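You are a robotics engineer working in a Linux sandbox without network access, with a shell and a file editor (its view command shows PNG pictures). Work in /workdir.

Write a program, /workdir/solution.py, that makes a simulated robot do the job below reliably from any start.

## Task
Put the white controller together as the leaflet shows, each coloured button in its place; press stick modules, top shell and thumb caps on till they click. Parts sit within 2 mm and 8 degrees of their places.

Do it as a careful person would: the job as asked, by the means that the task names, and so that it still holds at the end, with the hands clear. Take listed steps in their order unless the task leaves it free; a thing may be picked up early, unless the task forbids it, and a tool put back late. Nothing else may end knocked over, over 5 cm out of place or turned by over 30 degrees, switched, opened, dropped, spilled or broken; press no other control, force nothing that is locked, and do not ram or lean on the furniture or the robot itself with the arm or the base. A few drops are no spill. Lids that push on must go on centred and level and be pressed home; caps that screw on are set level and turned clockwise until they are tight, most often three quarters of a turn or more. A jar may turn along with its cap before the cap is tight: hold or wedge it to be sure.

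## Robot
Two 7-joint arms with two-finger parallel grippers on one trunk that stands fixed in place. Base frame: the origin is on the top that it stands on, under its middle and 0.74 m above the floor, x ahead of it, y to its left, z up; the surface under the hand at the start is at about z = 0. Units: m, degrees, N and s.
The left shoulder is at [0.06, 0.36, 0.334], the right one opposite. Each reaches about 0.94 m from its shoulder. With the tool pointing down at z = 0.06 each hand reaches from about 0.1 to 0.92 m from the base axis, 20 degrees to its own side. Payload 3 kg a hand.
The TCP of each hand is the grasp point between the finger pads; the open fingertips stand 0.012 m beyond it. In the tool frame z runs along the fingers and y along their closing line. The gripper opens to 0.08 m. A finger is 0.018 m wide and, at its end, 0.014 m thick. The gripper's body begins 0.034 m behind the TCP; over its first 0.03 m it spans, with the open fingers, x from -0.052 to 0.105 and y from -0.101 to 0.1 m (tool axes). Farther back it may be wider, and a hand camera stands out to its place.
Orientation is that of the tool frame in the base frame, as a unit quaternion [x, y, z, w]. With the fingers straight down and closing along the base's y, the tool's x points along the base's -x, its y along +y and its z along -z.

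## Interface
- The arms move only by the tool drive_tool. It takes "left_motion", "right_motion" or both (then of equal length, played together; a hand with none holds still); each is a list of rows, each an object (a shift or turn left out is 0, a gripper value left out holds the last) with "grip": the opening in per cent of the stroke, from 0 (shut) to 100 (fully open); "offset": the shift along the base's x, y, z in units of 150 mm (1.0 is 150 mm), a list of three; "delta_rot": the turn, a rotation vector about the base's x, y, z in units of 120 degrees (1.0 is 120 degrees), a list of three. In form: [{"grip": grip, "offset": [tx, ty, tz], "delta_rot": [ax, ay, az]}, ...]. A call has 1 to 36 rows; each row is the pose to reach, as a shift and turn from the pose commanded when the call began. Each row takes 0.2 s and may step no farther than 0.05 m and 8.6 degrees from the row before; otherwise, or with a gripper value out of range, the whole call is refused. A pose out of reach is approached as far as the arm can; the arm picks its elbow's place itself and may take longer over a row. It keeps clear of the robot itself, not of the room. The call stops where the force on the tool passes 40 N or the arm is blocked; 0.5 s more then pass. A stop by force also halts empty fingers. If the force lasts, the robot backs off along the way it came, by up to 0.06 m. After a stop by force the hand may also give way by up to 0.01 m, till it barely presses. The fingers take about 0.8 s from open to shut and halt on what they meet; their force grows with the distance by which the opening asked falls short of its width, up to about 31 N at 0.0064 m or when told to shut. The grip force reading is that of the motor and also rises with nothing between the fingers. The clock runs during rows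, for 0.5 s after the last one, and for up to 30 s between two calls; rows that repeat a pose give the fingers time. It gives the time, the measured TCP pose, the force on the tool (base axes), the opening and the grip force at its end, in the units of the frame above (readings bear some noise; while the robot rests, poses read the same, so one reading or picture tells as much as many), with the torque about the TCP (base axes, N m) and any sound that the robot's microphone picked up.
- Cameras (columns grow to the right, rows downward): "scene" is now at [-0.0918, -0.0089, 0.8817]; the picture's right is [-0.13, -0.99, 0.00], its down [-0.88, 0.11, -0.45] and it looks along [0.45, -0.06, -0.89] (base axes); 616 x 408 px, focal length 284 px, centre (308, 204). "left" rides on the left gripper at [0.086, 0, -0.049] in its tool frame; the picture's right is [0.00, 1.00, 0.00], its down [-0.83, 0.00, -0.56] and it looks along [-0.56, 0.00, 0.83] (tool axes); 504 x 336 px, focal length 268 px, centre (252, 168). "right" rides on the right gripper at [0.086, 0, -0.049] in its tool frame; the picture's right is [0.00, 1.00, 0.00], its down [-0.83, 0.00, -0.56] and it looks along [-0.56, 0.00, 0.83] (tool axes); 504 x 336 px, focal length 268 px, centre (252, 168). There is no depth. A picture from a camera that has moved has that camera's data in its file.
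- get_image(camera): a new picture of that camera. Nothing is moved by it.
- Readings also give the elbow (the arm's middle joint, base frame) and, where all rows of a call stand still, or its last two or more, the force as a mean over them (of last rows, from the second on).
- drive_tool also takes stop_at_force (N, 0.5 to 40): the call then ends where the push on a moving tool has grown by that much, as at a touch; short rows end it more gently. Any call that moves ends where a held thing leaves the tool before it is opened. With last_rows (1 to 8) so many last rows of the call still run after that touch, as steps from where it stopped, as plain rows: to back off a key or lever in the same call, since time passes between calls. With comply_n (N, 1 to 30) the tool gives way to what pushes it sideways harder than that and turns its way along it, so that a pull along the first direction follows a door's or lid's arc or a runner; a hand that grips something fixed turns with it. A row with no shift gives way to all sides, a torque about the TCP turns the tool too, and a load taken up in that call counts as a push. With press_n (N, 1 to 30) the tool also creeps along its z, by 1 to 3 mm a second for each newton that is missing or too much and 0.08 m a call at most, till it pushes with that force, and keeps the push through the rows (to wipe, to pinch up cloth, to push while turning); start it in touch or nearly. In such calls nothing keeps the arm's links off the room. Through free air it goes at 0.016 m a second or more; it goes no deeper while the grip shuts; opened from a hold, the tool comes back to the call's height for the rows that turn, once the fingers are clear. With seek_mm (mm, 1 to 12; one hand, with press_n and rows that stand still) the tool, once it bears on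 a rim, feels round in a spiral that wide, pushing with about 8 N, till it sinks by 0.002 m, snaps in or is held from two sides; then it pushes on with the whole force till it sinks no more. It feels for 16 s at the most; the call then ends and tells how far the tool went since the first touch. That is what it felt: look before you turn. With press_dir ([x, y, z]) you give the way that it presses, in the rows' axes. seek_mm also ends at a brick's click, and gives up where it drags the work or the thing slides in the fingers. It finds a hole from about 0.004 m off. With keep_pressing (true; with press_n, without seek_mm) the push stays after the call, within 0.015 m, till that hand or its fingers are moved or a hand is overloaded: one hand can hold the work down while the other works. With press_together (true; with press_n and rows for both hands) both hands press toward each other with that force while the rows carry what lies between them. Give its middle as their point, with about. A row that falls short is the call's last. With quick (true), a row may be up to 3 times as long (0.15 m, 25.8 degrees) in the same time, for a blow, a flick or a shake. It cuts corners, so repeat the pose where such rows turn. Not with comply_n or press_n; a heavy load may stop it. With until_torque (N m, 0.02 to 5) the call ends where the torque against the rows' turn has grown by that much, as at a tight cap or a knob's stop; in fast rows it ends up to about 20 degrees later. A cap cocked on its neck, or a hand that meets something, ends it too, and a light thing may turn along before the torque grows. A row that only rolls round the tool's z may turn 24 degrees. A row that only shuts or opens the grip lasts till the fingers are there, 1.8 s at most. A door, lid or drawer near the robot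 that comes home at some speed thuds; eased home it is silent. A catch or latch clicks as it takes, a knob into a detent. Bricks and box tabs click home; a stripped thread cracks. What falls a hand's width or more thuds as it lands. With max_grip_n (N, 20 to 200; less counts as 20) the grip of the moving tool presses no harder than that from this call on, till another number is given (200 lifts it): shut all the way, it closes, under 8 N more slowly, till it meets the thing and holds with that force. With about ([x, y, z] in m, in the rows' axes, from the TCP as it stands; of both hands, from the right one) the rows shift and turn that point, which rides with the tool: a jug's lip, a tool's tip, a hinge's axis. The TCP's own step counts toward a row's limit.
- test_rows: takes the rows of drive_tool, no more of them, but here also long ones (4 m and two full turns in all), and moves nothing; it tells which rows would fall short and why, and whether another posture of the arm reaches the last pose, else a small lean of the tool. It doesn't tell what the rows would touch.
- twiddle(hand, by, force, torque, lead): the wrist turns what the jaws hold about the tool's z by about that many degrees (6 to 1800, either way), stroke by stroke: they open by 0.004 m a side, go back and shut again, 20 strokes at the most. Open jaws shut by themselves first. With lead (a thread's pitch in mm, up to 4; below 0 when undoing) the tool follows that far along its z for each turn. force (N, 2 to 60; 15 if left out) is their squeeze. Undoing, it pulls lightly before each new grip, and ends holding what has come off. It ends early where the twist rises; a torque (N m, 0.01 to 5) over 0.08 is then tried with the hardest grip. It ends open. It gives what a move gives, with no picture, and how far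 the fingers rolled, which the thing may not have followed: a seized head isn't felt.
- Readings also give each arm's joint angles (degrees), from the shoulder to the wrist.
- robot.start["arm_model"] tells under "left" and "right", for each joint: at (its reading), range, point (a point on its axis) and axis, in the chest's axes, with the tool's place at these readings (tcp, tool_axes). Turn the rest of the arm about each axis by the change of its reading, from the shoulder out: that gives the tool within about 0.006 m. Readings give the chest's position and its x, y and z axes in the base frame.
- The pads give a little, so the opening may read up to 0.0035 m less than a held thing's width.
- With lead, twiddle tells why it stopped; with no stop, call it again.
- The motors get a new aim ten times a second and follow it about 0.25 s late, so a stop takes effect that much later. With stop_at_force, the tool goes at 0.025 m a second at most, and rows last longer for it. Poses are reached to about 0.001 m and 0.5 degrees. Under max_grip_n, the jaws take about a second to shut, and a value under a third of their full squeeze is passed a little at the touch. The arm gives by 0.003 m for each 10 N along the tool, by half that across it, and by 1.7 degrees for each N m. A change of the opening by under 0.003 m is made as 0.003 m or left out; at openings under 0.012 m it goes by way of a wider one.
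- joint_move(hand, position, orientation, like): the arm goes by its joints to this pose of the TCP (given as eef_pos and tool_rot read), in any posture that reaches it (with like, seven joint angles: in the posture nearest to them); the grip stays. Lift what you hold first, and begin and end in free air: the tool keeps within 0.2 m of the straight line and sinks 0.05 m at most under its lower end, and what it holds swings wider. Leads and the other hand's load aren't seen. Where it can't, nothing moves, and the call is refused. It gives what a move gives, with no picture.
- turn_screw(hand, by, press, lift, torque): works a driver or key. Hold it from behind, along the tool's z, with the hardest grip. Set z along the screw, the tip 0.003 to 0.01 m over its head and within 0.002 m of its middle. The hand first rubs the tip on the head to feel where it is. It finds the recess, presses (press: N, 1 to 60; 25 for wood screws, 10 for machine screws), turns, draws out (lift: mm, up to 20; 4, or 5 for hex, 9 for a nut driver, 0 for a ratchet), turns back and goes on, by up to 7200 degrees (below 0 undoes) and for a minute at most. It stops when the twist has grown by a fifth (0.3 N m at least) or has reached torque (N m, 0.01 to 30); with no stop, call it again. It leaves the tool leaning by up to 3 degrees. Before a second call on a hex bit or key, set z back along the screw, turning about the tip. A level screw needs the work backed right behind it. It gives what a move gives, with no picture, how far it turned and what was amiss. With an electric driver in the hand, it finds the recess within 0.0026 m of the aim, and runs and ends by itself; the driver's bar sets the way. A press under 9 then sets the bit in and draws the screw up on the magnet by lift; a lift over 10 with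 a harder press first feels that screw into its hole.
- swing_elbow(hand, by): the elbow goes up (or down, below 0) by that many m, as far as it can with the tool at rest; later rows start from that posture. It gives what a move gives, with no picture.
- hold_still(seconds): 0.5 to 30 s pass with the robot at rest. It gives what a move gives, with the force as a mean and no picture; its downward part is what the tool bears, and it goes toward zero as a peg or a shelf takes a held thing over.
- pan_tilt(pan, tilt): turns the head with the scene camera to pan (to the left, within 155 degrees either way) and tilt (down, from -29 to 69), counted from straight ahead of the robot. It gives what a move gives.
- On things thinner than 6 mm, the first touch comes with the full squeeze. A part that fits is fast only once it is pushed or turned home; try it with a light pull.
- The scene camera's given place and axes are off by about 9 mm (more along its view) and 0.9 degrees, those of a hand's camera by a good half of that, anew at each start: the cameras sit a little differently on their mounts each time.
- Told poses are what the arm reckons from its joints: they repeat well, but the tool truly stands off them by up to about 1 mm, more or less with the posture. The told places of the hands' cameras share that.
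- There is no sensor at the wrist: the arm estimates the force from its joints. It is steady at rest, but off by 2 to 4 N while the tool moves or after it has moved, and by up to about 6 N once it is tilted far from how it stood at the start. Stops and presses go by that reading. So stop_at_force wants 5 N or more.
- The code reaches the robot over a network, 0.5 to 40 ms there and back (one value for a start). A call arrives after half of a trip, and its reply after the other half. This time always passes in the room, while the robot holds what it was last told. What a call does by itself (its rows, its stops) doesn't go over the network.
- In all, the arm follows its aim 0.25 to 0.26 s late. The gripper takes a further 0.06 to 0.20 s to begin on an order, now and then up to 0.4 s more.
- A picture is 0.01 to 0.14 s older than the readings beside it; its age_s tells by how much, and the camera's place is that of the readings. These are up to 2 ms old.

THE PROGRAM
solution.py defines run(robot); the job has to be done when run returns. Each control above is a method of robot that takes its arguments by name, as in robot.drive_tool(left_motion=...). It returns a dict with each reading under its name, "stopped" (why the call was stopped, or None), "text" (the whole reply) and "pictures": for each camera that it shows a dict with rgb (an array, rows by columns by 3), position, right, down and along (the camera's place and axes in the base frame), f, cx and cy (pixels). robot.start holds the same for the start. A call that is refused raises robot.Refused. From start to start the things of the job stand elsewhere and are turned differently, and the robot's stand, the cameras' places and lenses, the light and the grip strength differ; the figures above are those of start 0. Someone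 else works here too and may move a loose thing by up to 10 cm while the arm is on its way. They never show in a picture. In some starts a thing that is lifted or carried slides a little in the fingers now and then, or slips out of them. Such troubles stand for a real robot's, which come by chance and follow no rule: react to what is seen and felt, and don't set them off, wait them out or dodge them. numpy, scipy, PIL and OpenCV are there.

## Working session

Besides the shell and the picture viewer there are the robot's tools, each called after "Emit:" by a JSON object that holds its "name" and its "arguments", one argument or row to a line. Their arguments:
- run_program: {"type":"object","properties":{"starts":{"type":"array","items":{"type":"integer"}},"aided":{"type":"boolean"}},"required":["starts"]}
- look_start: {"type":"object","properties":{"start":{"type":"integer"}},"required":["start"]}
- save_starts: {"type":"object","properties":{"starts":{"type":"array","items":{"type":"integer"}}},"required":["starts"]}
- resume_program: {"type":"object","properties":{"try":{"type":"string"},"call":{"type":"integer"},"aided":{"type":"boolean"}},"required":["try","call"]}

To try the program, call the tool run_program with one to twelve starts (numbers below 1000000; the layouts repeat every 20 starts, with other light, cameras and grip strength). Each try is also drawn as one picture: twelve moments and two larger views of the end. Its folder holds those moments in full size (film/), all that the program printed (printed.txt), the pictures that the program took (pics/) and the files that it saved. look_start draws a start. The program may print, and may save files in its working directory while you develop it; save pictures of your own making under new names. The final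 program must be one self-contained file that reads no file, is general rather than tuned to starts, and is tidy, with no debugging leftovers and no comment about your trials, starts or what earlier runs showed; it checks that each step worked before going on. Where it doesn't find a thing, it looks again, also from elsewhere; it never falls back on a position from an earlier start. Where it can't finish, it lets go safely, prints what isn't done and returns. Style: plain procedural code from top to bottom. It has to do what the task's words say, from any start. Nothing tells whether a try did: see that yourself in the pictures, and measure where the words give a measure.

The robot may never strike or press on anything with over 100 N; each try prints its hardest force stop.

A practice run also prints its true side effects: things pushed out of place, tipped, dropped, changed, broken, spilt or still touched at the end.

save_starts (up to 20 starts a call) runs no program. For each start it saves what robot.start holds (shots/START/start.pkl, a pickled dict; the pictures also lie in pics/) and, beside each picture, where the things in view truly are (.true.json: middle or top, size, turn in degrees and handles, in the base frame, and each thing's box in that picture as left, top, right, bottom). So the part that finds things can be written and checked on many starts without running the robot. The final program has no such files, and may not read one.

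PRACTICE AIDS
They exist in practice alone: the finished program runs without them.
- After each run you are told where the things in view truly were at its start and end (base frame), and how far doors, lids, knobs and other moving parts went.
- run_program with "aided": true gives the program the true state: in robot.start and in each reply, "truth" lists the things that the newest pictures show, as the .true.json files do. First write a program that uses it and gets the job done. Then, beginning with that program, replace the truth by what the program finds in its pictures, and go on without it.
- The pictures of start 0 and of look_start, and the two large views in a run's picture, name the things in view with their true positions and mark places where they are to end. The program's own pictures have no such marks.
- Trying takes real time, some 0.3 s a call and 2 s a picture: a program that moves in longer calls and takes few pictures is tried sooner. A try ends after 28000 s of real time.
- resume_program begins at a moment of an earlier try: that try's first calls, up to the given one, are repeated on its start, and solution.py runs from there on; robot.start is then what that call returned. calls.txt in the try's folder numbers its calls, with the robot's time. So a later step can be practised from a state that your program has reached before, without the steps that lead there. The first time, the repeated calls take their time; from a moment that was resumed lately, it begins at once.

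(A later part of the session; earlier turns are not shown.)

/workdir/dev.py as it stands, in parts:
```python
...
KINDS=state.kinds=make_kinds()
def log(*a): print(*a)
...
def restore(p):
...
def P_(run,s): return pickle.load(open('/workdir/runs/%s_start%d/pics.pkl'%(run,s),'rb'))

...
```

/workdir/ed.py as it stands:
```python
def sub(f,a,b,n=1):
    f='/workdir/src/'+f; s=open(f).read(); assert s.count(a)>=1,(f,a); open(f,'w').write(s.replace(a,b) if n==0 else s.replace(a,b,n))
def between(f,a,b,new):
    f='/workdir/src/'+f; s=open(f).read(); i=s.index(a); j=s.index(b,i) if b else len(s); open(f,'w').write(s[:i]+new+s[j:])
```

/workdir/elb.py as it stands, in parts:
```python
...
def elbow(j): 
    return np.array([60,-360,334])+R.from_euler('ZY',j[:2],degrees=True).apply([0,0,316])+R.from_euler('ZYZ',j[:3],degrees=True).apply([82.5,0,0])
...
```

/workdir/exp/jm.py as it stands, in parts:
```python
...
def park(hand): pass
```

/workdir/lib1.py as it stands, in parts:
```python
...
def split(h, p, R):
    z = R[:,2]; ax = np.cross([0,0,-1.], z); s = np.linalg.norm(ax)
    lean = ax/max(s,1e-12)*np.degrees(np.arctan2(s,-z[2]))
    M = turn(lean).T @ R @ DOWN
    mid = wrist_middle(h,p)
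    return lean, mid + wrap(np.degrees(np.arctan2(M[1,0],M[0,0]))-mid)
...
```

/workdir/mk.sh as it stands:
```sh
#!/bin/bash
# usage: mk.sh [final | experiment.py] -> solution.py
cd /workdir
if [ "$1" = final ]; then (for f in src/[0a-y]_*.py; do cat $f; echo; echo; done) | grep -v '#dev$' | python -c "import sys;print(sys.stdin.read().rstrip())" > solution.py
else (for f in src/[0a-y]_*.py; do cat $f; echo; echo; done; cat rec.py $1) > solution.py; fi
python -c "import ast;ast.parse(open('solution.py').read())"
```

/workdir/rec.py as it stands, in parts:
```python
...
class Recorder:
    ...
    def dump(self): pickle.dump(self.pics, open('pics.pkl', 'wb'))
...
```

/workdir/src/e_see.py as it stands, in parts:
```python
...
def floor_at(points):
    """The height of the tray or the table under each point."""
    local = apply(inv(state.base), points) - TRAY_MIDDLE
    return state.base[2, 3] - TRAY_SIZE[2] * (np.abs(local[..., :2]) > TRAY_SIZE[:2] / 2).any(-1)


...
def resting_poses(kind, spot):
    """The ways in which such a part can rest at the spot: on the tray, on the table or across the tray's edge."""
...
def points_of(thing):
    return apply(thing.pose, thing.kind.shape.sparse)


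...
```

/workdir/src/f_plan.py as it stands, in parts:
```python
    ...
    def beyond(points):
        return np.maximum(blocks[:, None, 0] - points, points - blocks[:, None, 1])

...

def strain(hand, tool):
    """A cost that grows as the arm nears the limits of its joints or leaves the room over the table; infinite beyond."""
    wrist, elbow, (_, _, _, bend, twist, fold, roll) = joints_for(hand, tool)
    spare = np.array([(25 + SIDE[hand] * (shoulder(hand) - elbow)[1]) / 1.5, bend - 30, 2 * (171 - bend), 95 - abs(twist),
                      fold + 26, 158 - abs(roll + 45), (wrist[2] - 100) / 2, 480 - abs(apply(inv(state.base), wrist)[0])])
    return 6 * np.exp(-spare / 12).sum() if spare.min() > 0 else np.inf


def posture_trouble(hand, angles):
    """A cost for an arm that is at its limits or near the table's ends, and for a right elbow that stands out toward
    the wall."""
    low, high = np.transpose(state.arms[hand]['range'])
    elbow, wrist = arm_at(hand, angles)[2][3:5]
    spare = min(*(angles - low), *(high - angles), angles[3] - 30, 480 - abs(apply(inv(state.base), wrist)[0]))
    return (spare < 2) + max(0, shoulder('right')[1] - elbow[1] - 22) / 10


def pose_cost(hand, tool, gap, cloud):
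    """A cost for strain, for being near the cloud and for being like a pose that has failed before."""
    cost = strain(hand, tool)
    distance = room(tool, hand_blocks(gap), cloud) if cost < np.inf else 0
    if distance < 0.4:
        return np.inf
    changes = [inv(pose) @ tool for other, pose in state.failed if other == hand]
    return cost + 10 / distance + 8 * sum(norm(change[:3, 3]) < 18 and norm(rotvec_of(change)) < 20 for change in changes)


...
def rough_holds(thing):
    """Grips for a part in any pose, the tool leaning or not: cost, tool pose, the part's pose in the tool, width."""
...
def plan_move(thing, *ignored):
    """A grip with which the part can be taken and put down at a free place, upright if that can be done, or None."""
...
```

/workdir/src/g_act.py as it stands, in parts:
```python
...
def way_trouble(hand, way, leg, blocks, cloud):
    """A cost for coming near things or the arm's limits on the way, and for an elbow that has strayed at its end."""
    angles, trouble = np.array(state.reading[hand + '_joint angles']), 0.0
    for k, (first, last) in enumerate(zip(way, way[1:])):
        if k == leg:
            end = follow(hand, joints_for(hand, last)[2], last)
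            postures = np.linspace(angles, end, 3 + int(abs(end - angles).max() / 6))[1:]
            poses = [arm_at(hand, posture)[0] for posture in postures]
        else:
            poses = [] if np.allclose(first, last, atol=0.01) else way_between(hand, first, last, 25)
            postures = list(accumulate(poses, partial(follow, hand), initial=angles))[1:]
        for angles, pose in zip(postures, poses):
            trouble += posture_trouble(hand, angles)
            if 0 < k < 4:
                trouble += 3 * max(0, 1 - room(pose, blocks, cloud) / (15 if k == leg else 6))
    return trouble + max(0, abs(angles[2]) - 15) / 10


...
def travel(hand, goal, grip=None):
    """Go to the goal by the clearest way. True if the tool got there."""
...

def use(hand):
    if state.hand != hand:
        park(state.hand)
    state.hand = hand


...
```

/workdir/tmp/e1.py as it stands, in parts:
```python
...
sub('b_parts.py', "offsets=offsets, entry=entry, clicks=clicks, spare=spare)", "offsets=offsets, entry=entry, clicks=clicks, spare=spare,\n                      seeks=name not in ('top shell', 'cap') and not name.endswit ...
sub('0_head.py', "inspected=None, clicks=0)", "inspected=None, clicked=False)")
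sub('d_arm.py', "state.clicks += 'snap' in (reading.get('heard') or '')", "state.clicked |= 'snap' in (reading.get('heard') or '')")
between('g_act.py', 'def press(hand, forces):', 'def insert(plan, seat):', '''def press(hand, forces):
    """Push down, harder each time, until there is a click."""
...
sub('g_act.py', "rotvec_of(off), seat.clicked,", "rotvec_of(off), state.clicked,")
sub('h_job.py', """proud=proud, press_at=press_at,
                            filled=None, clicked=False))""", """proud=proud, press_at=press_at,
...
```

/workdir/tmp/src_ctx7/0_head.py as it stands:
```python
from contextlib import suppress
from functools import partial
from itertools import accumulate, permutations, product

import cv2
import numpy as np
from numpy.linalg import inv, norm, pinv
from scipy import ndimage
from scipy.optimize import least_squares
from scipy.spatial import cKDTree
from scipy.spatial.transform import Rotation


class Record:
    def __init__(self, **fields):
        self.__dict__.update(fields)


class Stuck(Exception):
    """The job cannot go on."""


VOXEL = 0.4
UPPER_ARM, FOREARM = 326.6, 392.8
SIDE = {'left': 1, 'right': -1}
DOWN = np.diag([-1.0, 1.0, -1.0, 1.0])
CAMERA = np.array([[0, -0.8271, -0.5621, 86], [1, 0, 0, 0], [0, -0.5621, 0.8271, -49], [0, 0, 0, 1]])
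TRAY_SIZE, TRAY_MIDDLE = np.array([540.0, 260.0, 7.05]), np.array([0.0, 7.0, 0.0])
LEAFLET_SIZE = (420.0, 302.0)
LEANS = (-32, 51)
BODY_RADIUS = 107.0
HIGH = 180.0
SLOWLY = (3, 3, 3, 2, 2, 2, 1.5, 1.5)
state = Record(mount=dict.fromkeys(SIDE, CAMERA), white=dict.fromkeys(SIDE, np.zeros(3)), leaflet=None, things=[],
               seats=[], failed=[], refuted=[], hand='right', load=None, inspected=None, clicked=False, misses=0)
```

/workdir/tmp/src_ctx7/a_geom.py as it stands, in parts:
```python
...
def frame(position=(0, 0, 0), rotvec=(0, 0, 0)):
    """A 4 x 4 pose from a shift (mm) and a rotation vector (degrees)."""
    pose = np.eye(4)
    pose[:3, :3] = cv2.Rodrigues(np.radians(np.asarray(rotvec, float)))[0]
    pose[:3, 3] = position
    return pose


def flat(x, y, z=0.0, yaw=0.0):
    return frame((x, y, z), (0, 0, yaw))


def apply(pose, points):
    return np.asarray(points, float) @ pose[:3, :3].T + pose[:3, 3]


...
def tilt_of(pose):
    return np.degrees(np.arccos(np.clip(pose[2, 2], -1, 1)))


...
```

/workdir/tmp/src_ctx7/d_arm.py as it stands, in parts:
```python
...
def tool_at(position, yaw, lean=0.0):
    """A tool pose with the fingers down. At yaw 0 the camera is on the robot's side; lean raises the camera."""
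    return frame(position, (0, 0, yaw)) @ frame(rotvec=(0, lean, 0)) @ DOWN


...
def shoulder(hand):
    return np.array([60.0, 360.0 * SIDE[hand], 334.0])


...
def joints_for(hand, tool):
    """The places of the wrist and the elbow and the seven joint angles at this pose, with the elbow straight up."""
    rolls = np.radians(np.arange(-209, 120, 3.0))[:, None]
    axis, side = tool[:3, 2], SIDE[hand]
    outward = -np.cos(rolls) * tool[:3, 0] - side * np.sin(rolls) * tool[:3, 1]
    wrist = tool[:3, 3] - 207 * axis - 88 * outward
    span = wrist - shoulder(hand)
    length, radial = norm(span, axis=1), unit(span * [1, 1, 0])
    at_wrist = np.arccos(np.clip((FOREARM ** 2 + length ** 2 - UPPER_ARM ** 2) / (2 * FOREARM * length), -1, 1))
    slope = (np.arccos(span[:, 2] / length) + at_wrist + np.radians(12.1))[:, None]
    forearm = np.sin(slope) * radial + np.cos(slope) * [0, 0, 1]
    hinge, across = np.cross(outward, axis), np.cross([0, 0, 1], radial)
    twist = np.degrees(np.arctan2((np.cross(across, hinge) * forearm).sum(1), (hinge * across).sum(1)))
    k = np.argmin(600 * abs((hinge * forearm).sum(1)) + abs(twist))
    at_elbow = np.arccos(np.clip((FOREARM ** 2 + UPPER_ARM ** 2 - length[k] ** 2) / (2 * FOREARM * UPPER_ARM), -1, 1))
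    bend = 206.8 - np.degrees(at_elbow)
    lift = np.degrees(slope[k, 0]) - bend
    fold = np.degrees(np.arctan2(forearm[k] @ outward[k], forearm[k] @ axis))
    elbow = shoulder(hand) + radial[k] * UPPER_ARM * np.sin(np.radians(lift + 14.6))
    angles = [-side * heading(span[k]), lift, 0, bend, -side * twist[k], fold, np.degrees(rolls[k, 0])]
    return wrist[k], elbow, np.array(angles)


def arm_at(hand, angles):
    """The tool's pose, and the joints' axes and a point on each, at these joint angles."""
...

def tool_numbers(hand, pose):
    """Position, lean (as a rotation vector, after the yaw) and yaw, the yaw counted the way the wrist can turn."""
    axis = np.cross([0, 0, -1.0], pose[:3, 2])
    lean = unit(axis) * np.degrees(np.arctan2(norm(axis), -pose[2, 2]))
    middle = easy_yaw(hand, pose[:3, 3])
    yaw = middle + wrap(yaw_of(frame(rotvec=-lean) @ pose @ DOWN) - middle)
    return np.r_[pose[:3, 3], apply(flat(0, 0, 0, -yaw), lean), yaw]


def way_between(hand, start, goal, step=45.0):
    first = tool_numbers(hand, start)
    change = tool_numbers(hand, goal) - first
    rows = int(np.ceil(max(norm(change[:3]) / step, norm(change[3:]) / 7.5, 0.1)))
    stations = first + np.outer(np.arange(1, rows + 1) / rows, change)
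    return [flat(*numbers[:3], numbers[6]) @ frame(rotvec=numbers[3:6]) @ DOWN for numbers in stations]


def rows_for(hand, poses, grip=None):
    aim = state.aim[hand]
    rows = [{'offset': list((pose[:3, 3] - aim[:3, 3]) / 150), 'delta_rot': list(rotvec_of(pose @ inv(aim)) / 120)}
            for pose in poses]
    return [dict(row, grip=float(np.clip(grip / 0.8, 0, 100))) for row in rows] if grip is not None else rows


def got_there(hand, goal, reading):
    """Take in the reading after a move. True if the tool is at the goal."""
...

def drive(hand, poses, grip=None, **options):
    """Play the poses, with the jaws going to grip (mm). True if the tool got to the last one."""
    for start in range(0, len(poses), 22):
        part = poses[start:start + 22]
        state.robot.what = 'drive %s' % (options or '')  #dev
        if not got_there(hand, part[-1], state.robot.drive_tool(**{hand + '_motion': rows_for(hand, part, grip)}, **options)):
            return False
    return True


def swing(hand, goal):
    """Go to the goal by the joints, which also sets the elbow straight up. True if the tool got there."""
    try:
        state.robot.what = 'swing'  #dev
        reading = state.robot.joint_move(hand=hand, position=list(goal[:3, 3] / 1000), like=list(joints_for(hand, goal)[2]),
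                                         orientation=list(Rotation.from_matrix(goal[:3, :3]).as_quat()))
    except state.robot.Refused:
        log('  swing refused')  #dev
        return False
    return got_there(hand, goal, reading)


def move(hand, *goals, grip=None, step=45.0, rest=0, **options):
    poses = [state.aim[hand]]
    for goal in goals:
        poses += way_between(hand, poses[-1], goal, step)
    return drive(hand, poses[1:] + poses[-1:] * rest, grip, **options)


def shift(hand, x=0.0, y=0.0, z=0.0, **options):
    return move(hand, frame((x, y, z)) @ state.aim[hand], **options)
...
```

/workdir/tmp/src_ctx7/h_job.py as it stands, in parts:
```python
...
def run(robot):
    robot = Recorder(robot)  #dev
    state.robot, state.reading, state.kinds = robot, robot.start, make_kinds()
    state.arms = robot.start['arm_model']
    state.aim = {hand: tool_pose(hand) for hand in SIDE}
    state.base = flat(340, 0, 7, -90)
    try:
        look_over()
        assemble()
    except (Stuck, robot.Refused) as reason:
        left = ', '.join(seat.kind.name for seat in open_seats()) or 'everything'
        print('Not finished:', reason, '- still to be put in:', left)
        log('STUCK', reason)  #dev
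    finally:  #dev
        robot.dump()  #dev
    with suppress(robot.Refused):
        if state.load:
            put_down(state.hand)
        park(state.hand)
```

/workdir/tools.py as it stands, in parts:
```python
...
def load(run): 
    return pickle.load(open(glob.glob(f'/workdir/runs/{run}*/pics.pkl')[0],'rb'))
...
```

View /workdir/runs/029_start19/film.png

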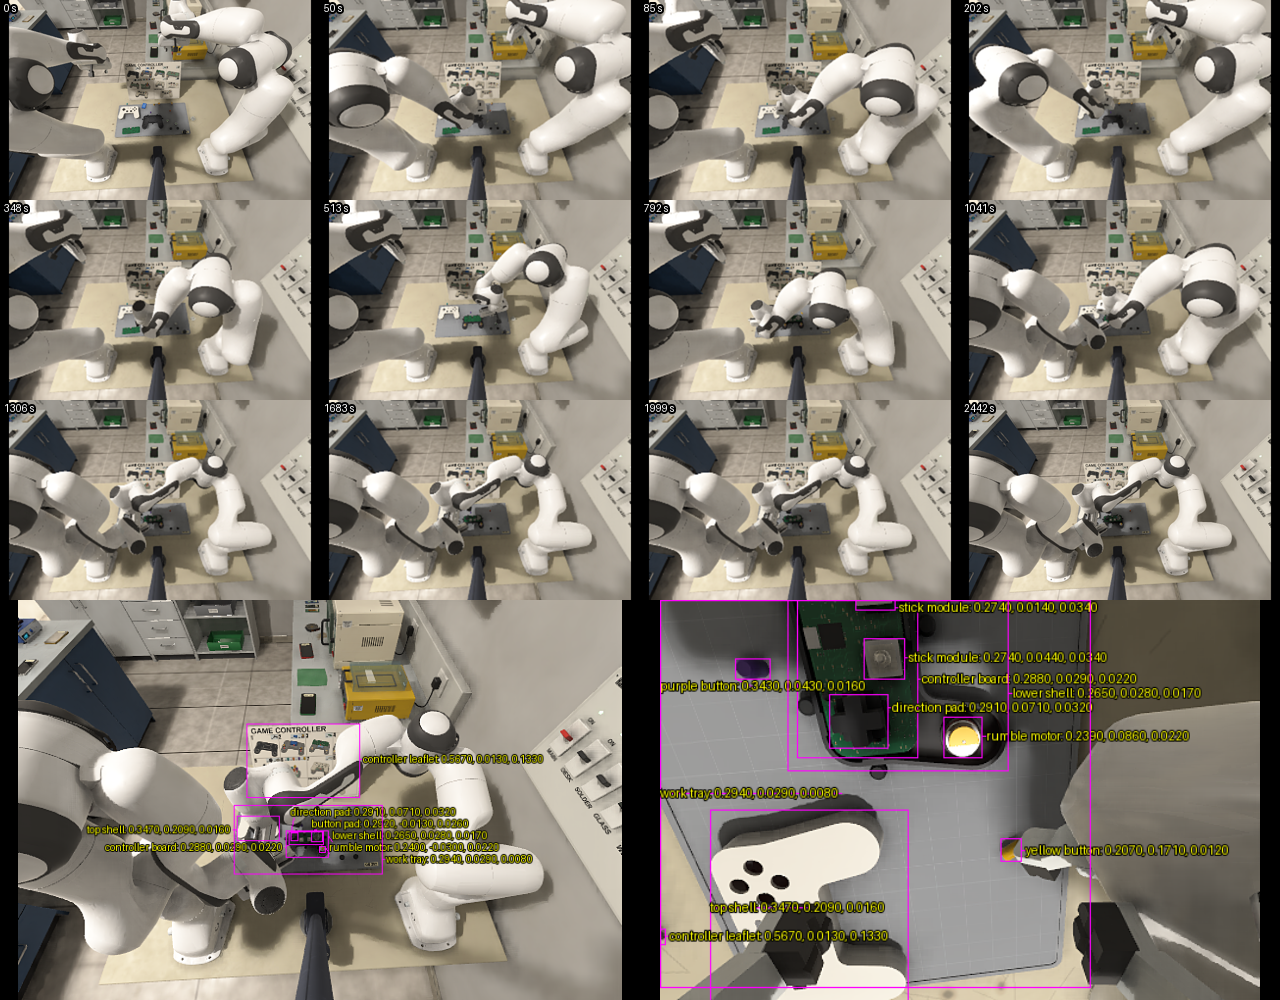

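```bash
cd /workdir; grep -rl "test_rows" exp/ runs/*/solution.py | head; python -c "
import pickle
m=pickle.load(open('shots/0/start.pkl','rb'))['arm_model']
for h in m: 
    print(h, m[h] if not isinstance(m[h],dict) else {k:v for k,v in m[h].items()})
" | cut -c1-1200
```

```text
exp/jm.py
exp/e4.py
exp/e1.py
runs/009_start14/solution.py
runs/012_start0/solution.py
runs/023_start11/solution.py
left {'at': [5.03, -0.47, 2.39, 124.97, 0.03, 55.49, 7.32], 'range': [[-164.0, 164.0], [-99.0, 99.0], [-164.0, 164.0], [6.0, 174.0], [-164.0, 164.0], [-33.0, 179.0], [-209.0, 119.0]], 'point': [[0.06, 0.36, 0.0], [0.06, 0.36, 0.0], [0.0574, 0.3602, 0.316], [0.1392, 0.3496, 0.3167], [0.4994, 0.3027, 0.1672], [0.4994, 0.3027, 0.1672], [0.5867, 0.2914, 0.0602]], 'axis': [[0.0, 0.0, -1.0], [0.0876, 0.9962, 0.0], [0.0081, -0.0007, -1.0], [0.1291, 0.9916, 0.0003], [-0.8172, 0.1062, 0.5665], [0.1288, 0.9917, -0.0001], [0.0, 0.0001, 1.0]], 'slides': [False, False, False, False, False, False, False], 'tcp': [0.5867, 0.2914, -0.0398], 'tool_axes': [[-1.0, 0.0014, 0.0], [0.0014, 1.0, -0.0001], [0.0, -0.0001, -1.0]]}
right {'at': [21.11, 2.81, 4.77, 112.75, -0.26, 64.45, 26.0], 'range': [[-164.0, 164.0], [-99.0, 99.0], [-164.0, 164.0], [6.0, 174.0], [-164.0, 164.0], [-33.0, 179.0], [-209.0, 119.0]], 'point': [[0.06, -0.36, 0.0], [0.06, -0.36, 0.0], [0.0744, -0.3544, 0.3157], [0.1486, -0.3184, 0.3116], [0.4921, -0.1514, 0.2205], [0.4921, -0.1514, 0.2205], [0.5712, -0.1128, 0.1135]], 'axis': [[0.0, 0.0, 1.0], [-0.3602, 0.9329, 0.0], [0.0457, 0.0176, 0.9988], [-0.4365, 0.8997, 0.0041], [0.811, 0.3954, -0.4312], [-0.4382, 0.8989, 0.0], [0.0, 0.0, -1.0]], 'slides': [False, False, False, False, False, False, False], 'tcp': [0.5712, -0.1128, 0.0135], 'tool_axes': [[-1.0, 0.0003, 0.0], [0.0002, 1.0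, 0.0], [0.0, 0.0, -1.0]]}
```

```bash
cd /workdir; grep -n -B2 -A6 "test_rows" exp/jm.py | head -60; cat > exp/tr.py <<'EOF'
def look_over():
    import time
    R = state.robot
    hand = 'right'
    park('left')
    for goal in (tool_at((206,-19,79), -7.67, -32), tool_at((313,-97,46), 269.57, -22), tool_at((300,0,60), 0, 0), tool_at((120,0,60), 0, 0)):
        poses = way_between(hand, state.aim[hand], goal)
        t = time.time()
        r = R.test_rows(right_motion=rows_for(hand, poses[:36]))
        print(len(poses), time.time() - t, {k: v for k, v in r.items() if k not in ('pictures', 'truth')})
    try:
        goal = tool_at((206,-19,93), -7.67, -32)
        r = R.joint_move(hand=hand, position=list(goal[:3, 3] / 1000), like=list(joints_for(hand, goal)[2]), orientation=list(Rotation.from_matrix(goal[:3, :3]).as_quat()))
        print(r['text'])
    except R.Refused as e: print('REF', e)
    raise Stuck('x')
EOF
./mk.sh exp/tr.py
```

```text
19-            u=unit((shoulder('right')-far[:3,3])*[1,1,0]); line=[frame(u*8*k)@far for k in range(1,25)]
20-            poses=way_between(hand,state.aim[hand],far,45)[1::2][-11:]+[far]+line
21:            try: r=state.robot.test_rows(left_motion=rows_for(hand,poses))
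22-            except state.robot.Refused as e: log('REF',e); continue
23-            out.append((direction,yaw,lean,z,poses,{k:v for k,v in r.items() if k!='pictures'}))
24-    pickle.dump(out,open('tests.pkl','wb'))
25-    raise Stuck('end')
26-def park(hand): pass
```

Emit:
{"name": "run_program", "arguments": {
  "starts": [0],
  "aided": true
}}

```text
start 0: the program ran to its end; ended at 11 s after 9 calls; force stops 0; side effects: none; picture: runs/030_start0/film.png
truly, at the start (base frame, m): rumble motor middle [0.468, 0.047, 0.019], turned 63.0 degrees; rumble motor middle [0.399, -0.095, 0.019], turned -167.0 degrees; controller battery middle [0.454, -0.05, 0.011], turned -166.0 degrees; controller board middle [0.272, 0.227, 0.011], turned 129.0 degrees; button pad middle [0.482, -0.224, 0.009], turned -94.0 degrees; direction pad middle [0.196, -0.236, 0.009], turned -86.0 degrees; stick module middle [0.3, -0.138, 0.015], turned -66.0 degrees; top shell middle [0.398, 0.21, 0.016], turned -90.0 degrees; controller leaflet middle [0.614, 0.052, 0.133], turned -87.0 degrees; seal tester power switch middle [0.855, -0.156, 0.198], turned to -12.0 degrees (shut -12.0, open 12.0); seal tester test button middle [0.9, -0.157, 0.198], slid to -0.0 (shut 0.0, open 0.003); work tray middle [0.345, 0.03, 0.008], turned -90.0 degrees; lower shell middle [0.316, 0.03, 0.017], turned -90.0 degrees; phone middle [0.95, 0.0, 0.145], turned 87.0 degrees; seal tester middle [0.95, -0.296, 0.197], turned -180.0 degrees
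truly, at the end (base frame, m): rumble motor middle [0.468, 0.047, 0.019], turned 63.0 degrees; rumble motor middle [0.399, -0.095, 0.019], turned -167.0 degrees; controller battery middle [0.454, -0.05, 0.011], turned -166.0 degrees; controller board middle [0.272, 0.227, 0.011], turned 129.0 degrees; button pad middle [0.482, -0.224, 0.009], turned -94.0 degrees; yellow button middle [0.397, 0.1, 0.016], turned -143.0 degrees; purple button middle [0.388, 0.034, 0.016], turned 165.0 degrees; teal button middle [0.403, 0.069, 0.016], turned -32.0 degrees; stick module middle [0.323, -0.181, 0.015], turned -135.0 degrees; stick module middle [0.3, -0.138, 0.015], turned -66.0 degrees; top shell middle [0.398, 0.21, 0.016], turned -90.0 degrees; thumb cap middle [0.31, 0.135, 0.014], turned 81.0 degrees; thumb cap middle [0.257, -0.15, 0.014], turned -90.0 degrees; lower shell middle [0.316, 0.03, 0.017], turned -90.0 degrees; work tray middle [0.345, 0.03, 0.008], turned -90.0 degrees; controller leaflet middle [0.614, 0.052, 0.133], turned -87.0 degrees
truly, parts that move: seal tester power switch turns from -12 (shut) to 12 (open) degrees: -12 at the start, -12 to -12 on the way, -12 at the end; seal tester test button slides from 0 (shut) to 3 (open) mm: -0 at the start, -0 to -0 on the way, -0 at the end
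11 0.11409807205200195 {'stopped': None, 'text': 'every row is in reach', 'every row is in reach': ''}
37 0.8974058628082275 {'stopped': None, 'text': "right hand would fall short: row 25, 26, 27, 28, 29, 30, 31, 32, 33, 34 (row 25: the arm would meet the robot's body; short by 0.002 m and 53.0 degrees; another posture of the arm reaches the last pose)", 'right hand would fall short': "row 25, 26, 27, 28, 29, 30, 31, 32, 33, 34 (row 25: the arm would meet the robot's body; short by 0.002 m and 53.0 degrees; another posture of the arm reaches the last pose)"}
10 0.11135077476501465 {'stopped': None, 'text': 'every row is in reach', 'every row is in reach': ''}
13 0.35654139518737793 {'stopped': None, 'text': 'every row is in reach', 'every row is in reach': ''}
t: 10.6
left_eef_pos: [0.5003, 0.4197, 0.4203]
left_tool_rot: [0.383, 0.924, -0.001, 0.002]
left_contact_force: [-0.1, -0.3, 0.2]
left_torque: [-0.09, -0.04, 0.08]
left_finger_gap: 0.0799
left_gripper_force: 0.0
left_joint angles: [-6.6, -20.9, -1.0, 127.6, -0.2, 73.2, -52.5]
left_elbow: [0.0249, 0.3571, 0.659]
right_eef_pos: [0.2059, -0.0191, 0.0925]
right_tool_rot: [0.064, 0.958, -0.016, 0.278]
right_contact_force: [0.5, -1.1, -1.1]
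right_torque: [0.08, 0.19, -0.1]
right_finger_gap: 0.0799
right_gripper_force: 0.0
right_joint angles: [-10.3, 36.6, 81.6, 155.0, -89.8, 66.6, -208.5]
right_elbow: [0.2691, -0.3151, 0.5811]
chest position: [0.0001, -0.0, 0.334]
chest axes: [[1.0, 0.0, 0.0], [0.0, 1.0, 0.0], [0.0, 0.0, 1.0]]
head pan, tilt: [-7.4, 63.1]
Not finished: x - still to be put in: everything
```

```bash
cd /workdir; cat > t30.py <<'EOF'
from dev import *
import re
rows=[]
for f in sorted(glob.glob('runs/0[12][0-9]_start*/log.txt')):
    for l in open(f):
        m=re.match(r'\s+#(\d+) ([lr]) (drive|swing).*gap [\d.]+ \[([^\]]*)\](.*)',l)
        if m:
            rows.append((f[5:-8],int(m[1]),{'l':'left','r':'right'}[m[2]],np.array(m[4].split(),float),"robot's body" in m[5], 'out of reach' in m[5]))
print(len(rows))
seen={};out=[]
for r in rows:
    key=(r[2],tuple((r[3]//3).astype(int)),r[4])
    if key in seen: continue
    seen[key]=1
    tool,ax,pts=arm_at(r[2],r[3])
    w=pts[4]; j7=pts[6]; j7=tool[:3,3]-207*tool[:3,2]
    fl=tool[:3,3]-110*tool[:3,2]
    sh=shoulder(r[2])
    d=lambda p,c:norm((p-c)[:2])
    out.append((r,[d(w,np.zeros(3)),d(j7,np.zeros(3)),d(fl,np.zeros(3)),d(w,sh),d(j7,sh),d(fl,sh),d(tool[:3,3],sh)],w,j7,tool[:3,3]))
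pickle.dump(out,open('tmp/env.pkl','wb'))
D=np.array([o[1] for o in out]); B=np.array([o[0][4] for o in out]); O=np.array([o[0][5] for o in out])
print('mast w,j7,fl | col w,j7,fl,tcp')
for q in (0,0.1,0.5,1,2,5,10): print(q,np.percentile(D[~O],q,axis=0).round())
for o in out:
    if o[0][4]: print(o[0][:4],np.round(o[1]),o[2].round(),o[3].round())
for k in (0,1,3,4):
    print('least',k)
    for i in np.argsort(D[:,k])[:7]: o=out[i]; print('  ',o[0],np.round(o[1]))
EOF
python t30.py
```

```text
30158
mast w,j7,fl | col w,j7,fl,tcp
0 [109.  64. 130. 178. 237. 235. 159.]
0.1 [127. 104. 173. 221. 257. 244. 243.]
0.5 [180. 178. 218. 243. 318. 300. 273.]
1 [194. 217. 239. 249. 327. 314. 295.]
2 [216. 244. 254. 265. 339. 334. 320.]
5 [232. 270. 273. 290. 370. 363. 355.]
10 [246. 288. 289. 312. 395. 391. 383.]
('019_start11', 330, 'left', array([ 58.,  38.,  18., 120., -21.,   4.,  -4.])) [214. 264. 288. 483. 563. 596. 635.] [ 185. -107.  221.] [ 184. -189.  253.]
('019_start11', 331, 'left', array([ 20.,  64.,  60., 108., -31.,  47., -87.])) [289. 343. 310. 540. 624. 613. 605.] [ 250. -145.  242.] [ 252. -233.  244.]
('019_start11', 333, 'left', array([ 84.,  34.,  -3., 115.,  21.,  25., -63.])) [202. 288. 293. 514. 597. 609. 623.] [ 138. -148.  264.] [ 178. -226.  271.]
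('019_start11', 336, 'left', array([ 80.,  36.,   3., 118.,  38.,   5., -51.])) [179. 264. 290. 495. 563. 599. 639.] [ 122. -131.  233.] [ 185. -189.  254.]
('019_start11', 342, 'right', array([ 12.,   6.,   5., 170.,  22.,  54.,   3.])) [402. 444. 385. 224. 278. 209. 139.] [ 274. -294.  263.] [ 330. -296.  195.]
('019_start11', 344, 'left', array([  79.,   36.,   -5.,  108.,   40.,   55., -137.])) [263. 343. 305. 545. 620. 602. 587.] [ 204. -166.  280.] [ 256. -228.  246.]
('019_start11', 345, 'left', array([ 84.,  35.,  -5., 110.,   4.,  36., -24.])) [230. 309. 309. 537. 625. 623. 622.] [ 157. -168.  279.] [ 177. -254.  278.]
('019_start11', 348, 'left', array([ 71.,  36.,   9., 120.,  17.,   4., -34.])) [189. 269. 293. 485. 564. 598. 636.] [ 149. -117.  227.] [ 192. -188.  254.]
('019_start11', 354, 'right', array([ 12.,   6.,   6., 170.,  21.,  55.,   3.])) [398. 438. 380. 224. 277. 207. 135.] [ 273. -290.  263.] [ 328. -290.  194.]
('019_start11', 356, 'left', array([  63.,   36.,   12.,  109.,   29.,   51., -130.])) [266. 345. 307. 541. 620. 603. 588.] [ 214. -159.  280.] [ 260. -227.  249.]
('019_start11', 357, 'left', array([ 83.,  35.,  -4., 110.,   3.,  37., -23.])) [230. 309. 307. 537. 625. 621. 618.] [ 158. -168.  279.] [ 177. -254.  276.]
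('019_start11', 360, 'left', array([ 71.,  36.,  10., 120.,  14.,   3., -32.])) [184. 263. 289. 485. 565. 600. 640.] [ 141. -118.  228.] [ 180. -192.  257.]
('019_start11', 365, 'right', array([ 11.,   6.,   6., 170.,  22.,  55.,   3.])) [402. 443. 383. 224. 277. 207. 136.] [ 274. -294.  263.] [ 329. -296.  194.]
('019_start11', 367, 'left', array([  85.,   36.,  -12.,  108.,   44.,   58., -139.])) [264. 343. 304. 546. 618. 600. 584.] [ 205. -166.  285.] [ 259. -226.  249.]
('019_start11', 368, 'left', array([ 82.,  35.,  -3., 110.,   2.,  37., -21.])) [231. 310. 307. 537. 625. 621. 618.] [ 159. -168.  279.] [ 178. -254.  276.]
('019_start11', 378, 'left', array([  82.,   36.,   -8.,  107.,   42.,   57., -138.])) [264. 344. 307. 550. 624. 607. 592.] [ 201. -171.  287.] [ 253. -233.  252.]
('019_start11', 382, 'left', array([ 71.,  36.,  10., 120.,  15.,   3., -33.])) [184. 263. 289. 485. 564. 600. 640.] [ 141. -118.  228.] [ 181. -191.  256.]
('019_start11', 389, 'left', array([  85.,   36.,  -12.,  107.,   44.,   58., -139.])) [267. 347. 310. 550. 624. 607. 592.] [ 205. -170.  290.] [ 259. -231.  256.]
('019_start11', 404, 'left', array([ 72.,  36.,   9., 120.,  16.,   4., -33.])) [183. 264. 288. 485. 564. 598. 637.] [ 140. -118.  227.] [ 181. -191.  254.]
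('019_start11', 412, 'left', array([  62.,   36.,   13.,  108.,   29.,   51., -130.])) [271. 351. 313. 546. 626. 610. 597.] [ 217. -163.  286.] [ 263. -232.  257.]
('019_start11', 413, 'left', array([ 82.,  35.,  -3., 110.,   2.,  36., -23.])) [231. 310. 308. 537. 625. 623. 621.] [ 159. -168.  279.] [ 178. -254.  277.]
('019_start6', 373, 'left', array([ 56.,  37.,  20., 114., -21.,  22.,  -5.])) [245. 302. 315. 517. 601. 618. 638.] [ 203. -137.  258.] [ 203. -224.  274.]
('019_start6', 374, 'left', array([ 24.,  51.,  54., 114., -28.,  44., -92.])) [265. 316. 290. 519. 602. 592. 582.] [ 231. -130.  269.] [ 230. -218.  268.]
('019_start6', 377, 'left', array([  54.,   34.,   23.,  115.,   12.,   41., -118.])) [240. 317. 291. 516. 602. 591. 581.] [ 197. -138.  284.] [ 232. -217.  268.]
('019_start6', 381, 'left', array([ 53.,  41.,  24., 103.,  12.,  49.,  59.])) [289. 367. 335. 565. 651. 636. 622.] [ 225. -180.  283.] [ 259. -259.  264.]
('029_start19', 531, 'left', array([ 74.,  -2.,  15., 167., -51.,  59., -15.])) [127.  69. 139. 250. 300. 262. 241.] [ 65. 110. 303.] [ 31.  62. 237.]
('029_start19', 538, 'left', array([  96.,   -6.,  -33.,  174.,  -71.,   38., -199.])) [230. 155. 206. 209. 252. 238. 235.] [152. 173. 295.] [106. 113. 250.]
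('029_start19', 583, 'left', array([ 104.,   -9.,  -36.,  174.,  -70.,   43., -200.])) [212. 138. 190. 210. 255. 240. 239.] [135. 163. 303.] [ 88. 107. 256.]
('029_start23', 266, 'right', array([ 41.,  11.,  40., 153., -78.,  59., -21.])) [115.  64. 137. 329. 366. 361. 374.] [110. -35. 297.] [ 64.   6. 234.]
least 0
   ('029_start1', 811, 'right', array([ 70.,  16.,  12., 148., -64.,  60., -18.]), False, False) [109.  79. 139. 352. 395. 371. 362.]
   ('029_start1', 752, 'right', array([ 68.,  16.,  14., 147., -63.,  61., -18.]), False, False) [109.  85. 141. 358. 402. 378. 367.]
   ('029_start19', 267, 'right', array([ 95.,  31., -12., 149.,  98., -16.,  -4.]), False, False) [115. 196. 232. 318. 321. 331. 347.]
   ('029_start23', 266, 'right', array([ 41.,  11.,  40., 153., -78.,  59., -21.]), True, True) [115.  64. 137. 329. 366. 361. 374.]
   ('029_start23', 267, 'right', array([ 41.,  11.,  40., 153., -78.,  59., -21.]), False, False) [115.  64. 137. 329. 366. 361. 374.]
   ('029_start19', 266, 'right', array([ 91.,  30.,  -9., 149., 100., -17.,  -7.]), False, False) [118. 200. 235. 320. 318. 327. 342.]
   ('029_start22', 582, 'right', array([ 79.,  15.,   2., 145., -78.,  54., -25.]), False, False) [118.  87. 154. 370. 408. 410. 428.]
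least 1
   ('029_start23', 267, 'right', array([ 41.,  11.,  40., 153., -78.,  59., -21.]), False, False) [115.  64. 137. 329. 366. 361. 374.]
   ('029_start23', 266, 'right', array([ 41.,  11.,  40., 153., -78.,  59., -21.]), True, True) [115.  64. 137. 329. 366. 361. 374.]
   ('029_start11', 278, 'right', array([ 91.,  10.,  -9., 158., -72.,  52., -15.]), False, False) [122.  64. 139. 297. 331. 318. 325.]
   ('029_start19', 532, 'left', array([ 74.,  -2.,  15., 167., -51.,  58., -15.]), False, False) [127.  68. 136. 250. 300. 263. 242.]
   ('019_start11', 161, 'right', array([120.,  13., -38., 158., -66.,  46., -18.]), False, False) [126.  68. 143. 296. 336. 321. 325.]
   ('029_start19', 531, 'left', array([ 74.,  -2.,  15., 167., -51.,  59., -15.]), True, True) [127.  69. 139. 250. 300. 262. 241.]
   ('029_start8', 579, 'right', array([ 74.,  13.,   6., 148., -74.,  42., -29.]), False, False) [122.  74. 130. 355. 396. 398. 410.]
least 3
   ('025_start38', 34, 'left', array([ 42., -55.,   0., 165., -10.,  46.,  23.]), False, False) [308. 303. 325. 178. 258. 297. 343.]
   ('025_start31', 34, 'left', array([ 43., -54.,   0., 165., -10.,  46.,  24.]), False, False) [305. 300. 321. 181. 262. 300. 344.]
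   ('029_start19', 42, 'left', array([ 43., -54.,   1., 165., -10.,  46.,  23.]), False, False) [300. 294. 316. 181. 262. 300. 344.]
   ('021_start10', 299, 'left', array([-46., -27., 101., 174.,  88.,  26.,  46.]), False, True) [292. 377. 378. 201. 235. 235. 235.]
   ('029_start19', 693, 'left', array([ 105.,   -5.,  -31.,  175.,  -73.,   44., -187.]), False, True) [200. 135. 187. 202. 239. 222. 223.]
   ('021_start10', 307, 'left', array([-41., -34.,  99., 174.,  90.,  34.,  49.]), False, False) [288. 374. 373. 202. 237. 237. 236.]
   ('021_start10', 291, 'left', array([-44., -37.,  99., 174.,  90.,  36.,  44.]), False, True) [302. 389. 389. 202. 239. 238. 238.]
least 4
   ('021_start10', 299, 'left', array([-46., -27., 101., 174.,  88.,  26.,  46.]), False, True) [292. 377. 378. 201. 235. 235. 235.]
   ('021_start10', 307, 'left', array([-41., -34.,  99., 174.,  90.,  34.,  49.]), False, False) [288. 374. 373. 202. 237. 237. 236.]
   ('021_start10', 291, 'left', array([-44., -37.,  99., 174.,  90.,  36.,  44.]), False, True) [302. 389. 389. 202. 239. 238. 238.]
   ('029_start19', 693, 'left', array([ 105.,   -5.,  -31.,  175.,  -73.,   44., -187.]), False, True) [200. 135. 187. 202. 239. 222. 223.]
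   ('021_start10', 293, 'left', array([-44., -32., 106., 172.,  93.,  30.,  50.]), False, False) [270. 356. 357. 211. 240. 241. 242.]
   ('029_start19', 671, 'left', array([ 104.,   -6.,  -32.,  175.,  -73.,   44., -188.]), False, True) [205. 137. 190. 203. 241. 225. 225.]
   ('021_start10', 306, 'left', array([-82., -16., 139., 169.,  93.,  10.,  42.]), False, False) [263. 351. 352. 223. 241. 240. 240.]
```

```bash
cd /workdir; cp -r src tmp/src_ctx8; cat t3.py; cat ed.py; cat > t31.py <<'EOF'
# share of random placements that have a plan
from dev import *
import sys, multiprocessing as mp
if len(sys.argv)>1:
    for f in ('d_arm','f_plan'): exec(open(sys.argv[1]+'/'+f+'.py').read())
P=P_('029',19); p0=[p for p in P if p['name']=='pick'][0]
def one(i):
    rng=np.random.default_rng(i); restore(p0)
    shift_=flat(rng.uniform(0,60),rng.uniform(-80,30))
    state.base=shift_@state.base; state.leaflet=shift_@state.leaflet; state.things=state.things[:1]; state.things[0].pose=state.base
    name,tilt=[('module',90),('teal button',90),('motor',90),('direction pad',0),('button pad',0),('module',0)][i%6]
    kind=KINDS[name]
    while True:
        u,v=rng.uniform(-300,300),rng.uniform(-150,140)
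        spot=apply(state.base,(u,v,0))
        if (abs(u)>105 or v>55 or v<-100) and min(norm((spot-shoulder(h))[:2]) for h in SIDE)>150 and abs(abs(u)-270)>20 and abs(abs(v-7)-130)>20: break
    poses=[q for q in resting_poses(kind,spot) if abs(tilt_of(q)-tilt)<1]
    t=Record(kind=kind,pose=poses[rng.integers(len(poses))],seated=False,checked=False); state.things.append(t)
    t0=time.time(); plan=plan_move(t)
    return name,tilt,spot.round(),plan is not None,time.time()-t0,plan and tool_numbers(plan.hand,plan.tool)[4].round()
with mp.Pool(8) as pool: R=pool.map(one,range(240))
print('fail',sum(not r[3] for r in R),'time',np.mean([r[4] for r in R]),max(r[4] for r in R))
for r in R:
    if not r[3]: print(r)
pickle.dump(R,open('tmp/plans_%d.pkl'%len(sys.argv),'wb'))
EOF
nproc; export OMP_NUM_THREADS=1 OPENBLAS_NUM_THREADS=1; time python t31.py tmp/src_ctx8
```

```text
from dev import *
import sys, dev
dev.log=lambda *a:None
for s in map(int,sys.argv[1:]):
    P,V=prepared(s); L=[mkview(p) for p in P if p['name'] in('leaflet','dots')]
    state.leaflet,m=find_leaflet(L[:2]); b=read_buttons(L); print(s,[k.name for k in b]); state.seats=make_seats(b)
    state.things=[Record(kind=KINDS['lower shell'],pose=state.base,seated=True)]
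    find_loose_parts(V)
    state.hand='right'; state.aim={h:tool_at((400,0,100),45) for h in SIDE}
    for seat in state.seats:
        thing=[t for t in state.things if t.kind is seat.kind and not t.seated][0]; out='  %-13s %s t%.0f'%(seat.kind.name,middle_of(thing)[:2].round(),tilt_of(thing.pose))
        for k in range(4):
            t0=time.time(); plan=plan_insertion(thing,seat) or plan_move(thing)
            if not plan: out+=' NO PLAN'; break
            n=tool_numbers(plan.hand,plan.tool); state.hand=plan.hand
            out+=' | %s yaw %.0f lean %.0f room %.1f'%(plan.hand[0],n[6],n[4],room(plan.tool,hand_blocks(plan.gap),obstacles(thing)))
            if plan.turn is not None:
                T=seat_pose(seat)@plan.turn@inv(plan.held); out+=' -> yaw %.0f room %.1f held %s %.0fs'%(tool_numbers(plan.hand,T)[6],room(T,hand_blocks(plan.width+5),obstacles(thing)),plan.held[:3,3].round(1)[[0,2]],time.time()-t0); state.aim[plan.hand]=T; break
            T=plan_put_down(plan.hand,thing,plan.held,plan.gap,free_spots(thing),obstacles(thing))[1]; n=tool_numbers(plan.hand,T); state.aim[plan.hand]=T
            thing.pose=T@plan.held; out+=' => %s yaw %.0f lean %.0f tilt %.0f fall %.1f %.0fs'%(n[:2].round(),n[6],n[4],tilt_of(thing.pose),righting(thing.kind,plan.held)[2],time.time()-t0)
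            if tilt_of(thing.pose)<25: thing.pose=flat(*thing.pose[:2,3],state.base[2,3],yaw_of(thing.pose))
        (print(out,flush=True) if k or not plan or 'v' in sys.argv[0] else None); thing.pose=seat_pose(seat); thing.seated=True; seat.filled=thing
def sub(f,a,b,n=1):
    f='/workdir/src/'+f; s=open(f).read(); assert s.count(a)>=1,(f,a); open(f,'w').write(s.replace(a,b) if n==0 else s.replace(a,b,n))
def between(f,a,b,new):
    f='/workdir/src/'+f; s=open(f).read(); i=s.index(a); j=s.index(b,i) if b else len(s); open(f,'w').write(s[:i]+new+s[j:])
2
fail 7 time 4.941951723893483 89.23617005348206
('button pad', 0, array([ 246., -176.,    7.]), False, 4.386212348937988, None)
('button pad', 0, array([272., 241.,   7.]), False, 4.048806428909302, None)
('button pad', 0, array([348., 219.,   7.]), False, 4.880850553512573, None)
('module', 0, array([143., 220.,   7.]), False, 3.7426795959472656, None)
('button pad', 0, array([ 453., -158.,    7.]), False, 4.618728399276733, None)
('button pad', 0, array([230., 199.,   7.]), False, 3.945666790008545, None)
('button pad', 0, array([ 459., -267.,    7.]), False, 4.902674674987793, None)
real	2m40.645s
user	5m15.790s
sys	0m0.597s
```

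```bash
cd /workdir; python - <<'EOF'
from ed import *
sub('d_arm.py','''def tool_numbers(hand, pose):''','''def joint_angles(hand):
    return np.array(state.reading[hand + '_joint angles'])


def postures_along(hand, angles, poses):
    return list(accumulate(poses, partial(follow, hand), initial=angles))[1:]


def leeway(hand, angles):
    """How far the arm is from the ends of its joints (in degrees) and from the head's mast, the table's ends and the
    wall on the right (in steps of 3 mm)."""
    low, high = np.transpose(state.arms[hand]['range'])
    tool, _, (*_, elbow, wrist, _, _) = arm_at(hand, angles)
    lengths = [norm(wrist[:2]) - 100, norm(apply(tool, (0, 0, -WRIST))[:2]) - 80, elbow[1] - shoulder('right')[1] + 45,
               490 - abs(apply(inv(state.base), wrist)[0])]
    return min(*(angles - low), *(high - angles), angles[3] - 25, min(lengths) / 3)


def tool_numbers(hand, pose):''')
sub('0_head.py','UPPER_ARM, FOREARM = 326.6, 392.8','UPPER_ARM, FOREARM, WRIST = 326.6, 392.8, 207.0')
sub('d_arm.py','- 207 * axis -','- WRIST * axis -')
between('d_arm.py','def drive(hand','def move(hand','''def drive(hand, poses, grip=None, **options):
    """Play the poses, with the jaws going to grip (mm), but stop short of the arm's limits, where it would swing its
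    elbow out. True if the tool got to the last one."""
    for start in range(0, len(poses), 22):
        part, angles = poses[start:start + 22], joint_angles(hand)
        least = min(1.5, leeway(hand, angles) - 0.3)
        count = len(list(takewhile(lambda posture: leeway(hand, posture) > least, postures_along(hand, angles, part))))
        state.robot.what = 'drive %s' % (options or '')  #dev
        if count < len(part): log('  GUARD', count, len(part), postures_along(hand, angles, part)[count])  #dev
        if count:
            reading = state.robot.drive_tool(**{hand + '_motion': rows_for(hand, part[:count], grip)}, **options)
        if not count or not got_there(hand, part[count - 1], reading) or count < len(part):
            return False
    return True


def swing(hand, goal):
    """Go to the goal by the joints, which also sets the elbow straight up. True if the tool got there."""
    angles, turn = joints_for(hand, goal)[2], Rotation.from_matrix(goal[:3, :3]).as_quat()
    if leeway(hand, angles) > 0:
        with suppress(state.robot.Refused):
            state.robot.what = 'swing'  #dev
            reading = state.robot.joint_move(hand=hand, position=list(goal[:3, 3] / 1000), orientation=list(turn),
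                                             like=list(angles))
            return got_there(hand, goal, reading)
    log('  swing refused', leeway(hand, angles))  #dev
    return False


''')
sub('0_head.py','accumulate, permutations, product','accumulate, permutations, product, takewhile')
between('f_plan.py','def strain(','def pose_cost','''def strain(hand, tool):
    """A cost that grows as the arm nears its limits, at this pose or in lifting the tool from it; infinite beyond."""
    spares = []
    for pose in (tool, frame((0, 0, 60)) @ tool):
        wrist, elbow, (_, _, _, bend, twist, fold, roll) = joints_for(hand, pose)
        from_mast = min(norm(wrist[:2]) - 120, norm(apply(pose, (0, 0, -WRIST))[:2]) - 105)
        spares.append([(25 + SIDE[hand] * (shoulder(hand) - elbow)[1]) / 1.5, bend - 30, 2 * (170 - bend), 100 - abs(twist),
                       fold + 24, 150 - abs(roll + 45), (wrist[2] - 100) / 2, 470 - abs(apply(inv(state.base), wrist)[0]),
                       from_mast / 2])
    spare = np.min(spares, 0)
    return 6 * np.exp(-spare / 12).sum() if spare.min() > 0 else np.inf


def posture_trouble(hand, angles):
    """A cost for an arm that is near its limits, and for a right elbow that stands out toward the wall."""
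    outward = shoulder('right')[1] - arm_at(hand, angles)[2][3, 1]
    return np.clip(5 - leeway(hand, angles), 0, 5) + max(0, outward - 22) / 10


''')
sub('g_act.py',"angles, trouble = np.array(state.reading[hand + '_joint angles']), 0.0","angles, trouble = joint_angles(hand), 0.0")
sub('g_act.py',"postures = list(accumulate(poses, partial(follow, hand), initial=angles))[1:]","postures = postures_along(hand, angles, poses)")
between('g_act.py','def park(hand)','def use(hand)','''def park(hand):
    goal = tool_at((500, 420, 420) if hand == 'left' else (640, -270, 420), -45 * SIDE[hand])
    if not (travel(hand, goal, 80) or travel(hand, goal, 80) or swing(hand, goal)):
        raise Stuck('the ' + hand + ' arm could not be drawn back')


''')
sub('h_job.py',"with suppress(robot.Refused):","with suppress(Stuck, robot.Refused):")
EOF
sed -i 's/Pool(8)/Pool(2)/' t31.py; export OMP_NUM_THREADS=1 OPENBLAS_NUM_THREADS=1; time python t31.py
```

```text
fail 7 time 1.6138812849919002 36.95452070236206
('button pad', 0, array([ 246., -176.,    7.]), False, 1.2491657733917236, None)
('button pad', 0, array([272., 241.,   7.]), False, 1.1862878799438477, None)
('button pad', 0, array([348., 219.,   7.]), False, 1.4376978874206543, None)
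('module', 0, array([143., 220.,   7.]), False, 1.075767993927002, None)
('button pad', 0, array([ 453., -158.,    7.]), False, 1.6459062099456787, None)
('button pad', 0, array([230., 199.,   7.]), False, 1.1322534084320068, None)
('button pad', 0, array([ 459., -267.,    7.]), False, 1.5830755233764648, None)
real	3m30.983s
user	6m23.743s
sys	0m0.379s
```

```bash
cd /workdir; python - <<'EOF'
from ed import *
between('d_arm.py',"        part, angles = poses[start","        state.robot.what = 'drive",'''        part = poses[start:start + 22]
        now, *ahead = (leeway(hand, angles) for angles in postures_along(hand, joint_angles(hand), [state.aim[hand]] + part))
        count = len(list(takewhile(lambda spare: spare > min(1.5, now - 0.3), ahead)))
''')
sub('d_arm.py',"log('  GUARD', count, len(part), postures_along(hand, angles, part)[count])","log('  GUARD', count, len(part), now, ahead[count], postures_along(hand, joint_angles(hand), part)[count])")
EOF
cat > t32.py <<'EOF'
exec(open('t31.py').read().split('with mp.Pool')[0])
R=pickle.load(open('tmp/plans_1.pkl','rb'))
print(sorted([(round(r[4]),r[0],r[2].tolist(),r[3]) for r in R])[-8:])
for i,r in enumerate(R):
    if not r[3] and r[0]=='button pad':
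        one(i); t=state.things[-1]; print(t.pose[:3,3],tilt_of(t.pose),points_of(t)[:,2].min(),floor_at(t.pose[:3,3]),len(list(rough_holds(t))), apply(inv(state.base),t.pose[:3,3]))
EOF
python t32.py
```

```text
[(6, 'teal button', [418.0, -10.0, 7.0], True), (7, 'teal button', [451.0, -187.0, 7.0], True), (10, 'module', [204.0, 240.0, 7.0], True), (13, 'module', [227.0, 333.0, 7.0], True), (19, 'motor', [282.0, -185.0, 7.0], True), (23, 'teal button', [372.0, -226.0, 7.0], True), (34, 'teal button', [164.0, -79.0, 7.0], True), (37, 'teal button', [282.0, -111.0, 7.0], True)]
[ 246.15 -175.52    0.35] 0.0 0.3455371403788794 7.395537140378879 768 [181.14 -99.39  -7.05]
[271.65 240.58   0.35] 0.0 0.3455371403788794 7.395537140378879 768 [-243.56  -49.06   -7.05]
[348.08 218.9    0.35] 0.0 0.3455371403788794 7.395537140378879 768 [-246.87   39.42   -7.05]
[ 453.02 -158.02    0.35] 0.0 0.3455371403788794 7.395537140378879 768 [174.16 114.    -7.05]
[229.87 199.33   0.35] 0.0 0.3455371403788794 7.395537140378879 768 [-177.38  -92.21   -7.05]
[ 458.69 -267.38    0.35] 0.0 0.3455371403788794 7.395537140378879 768 [237.76 115.99  -7.05]
```

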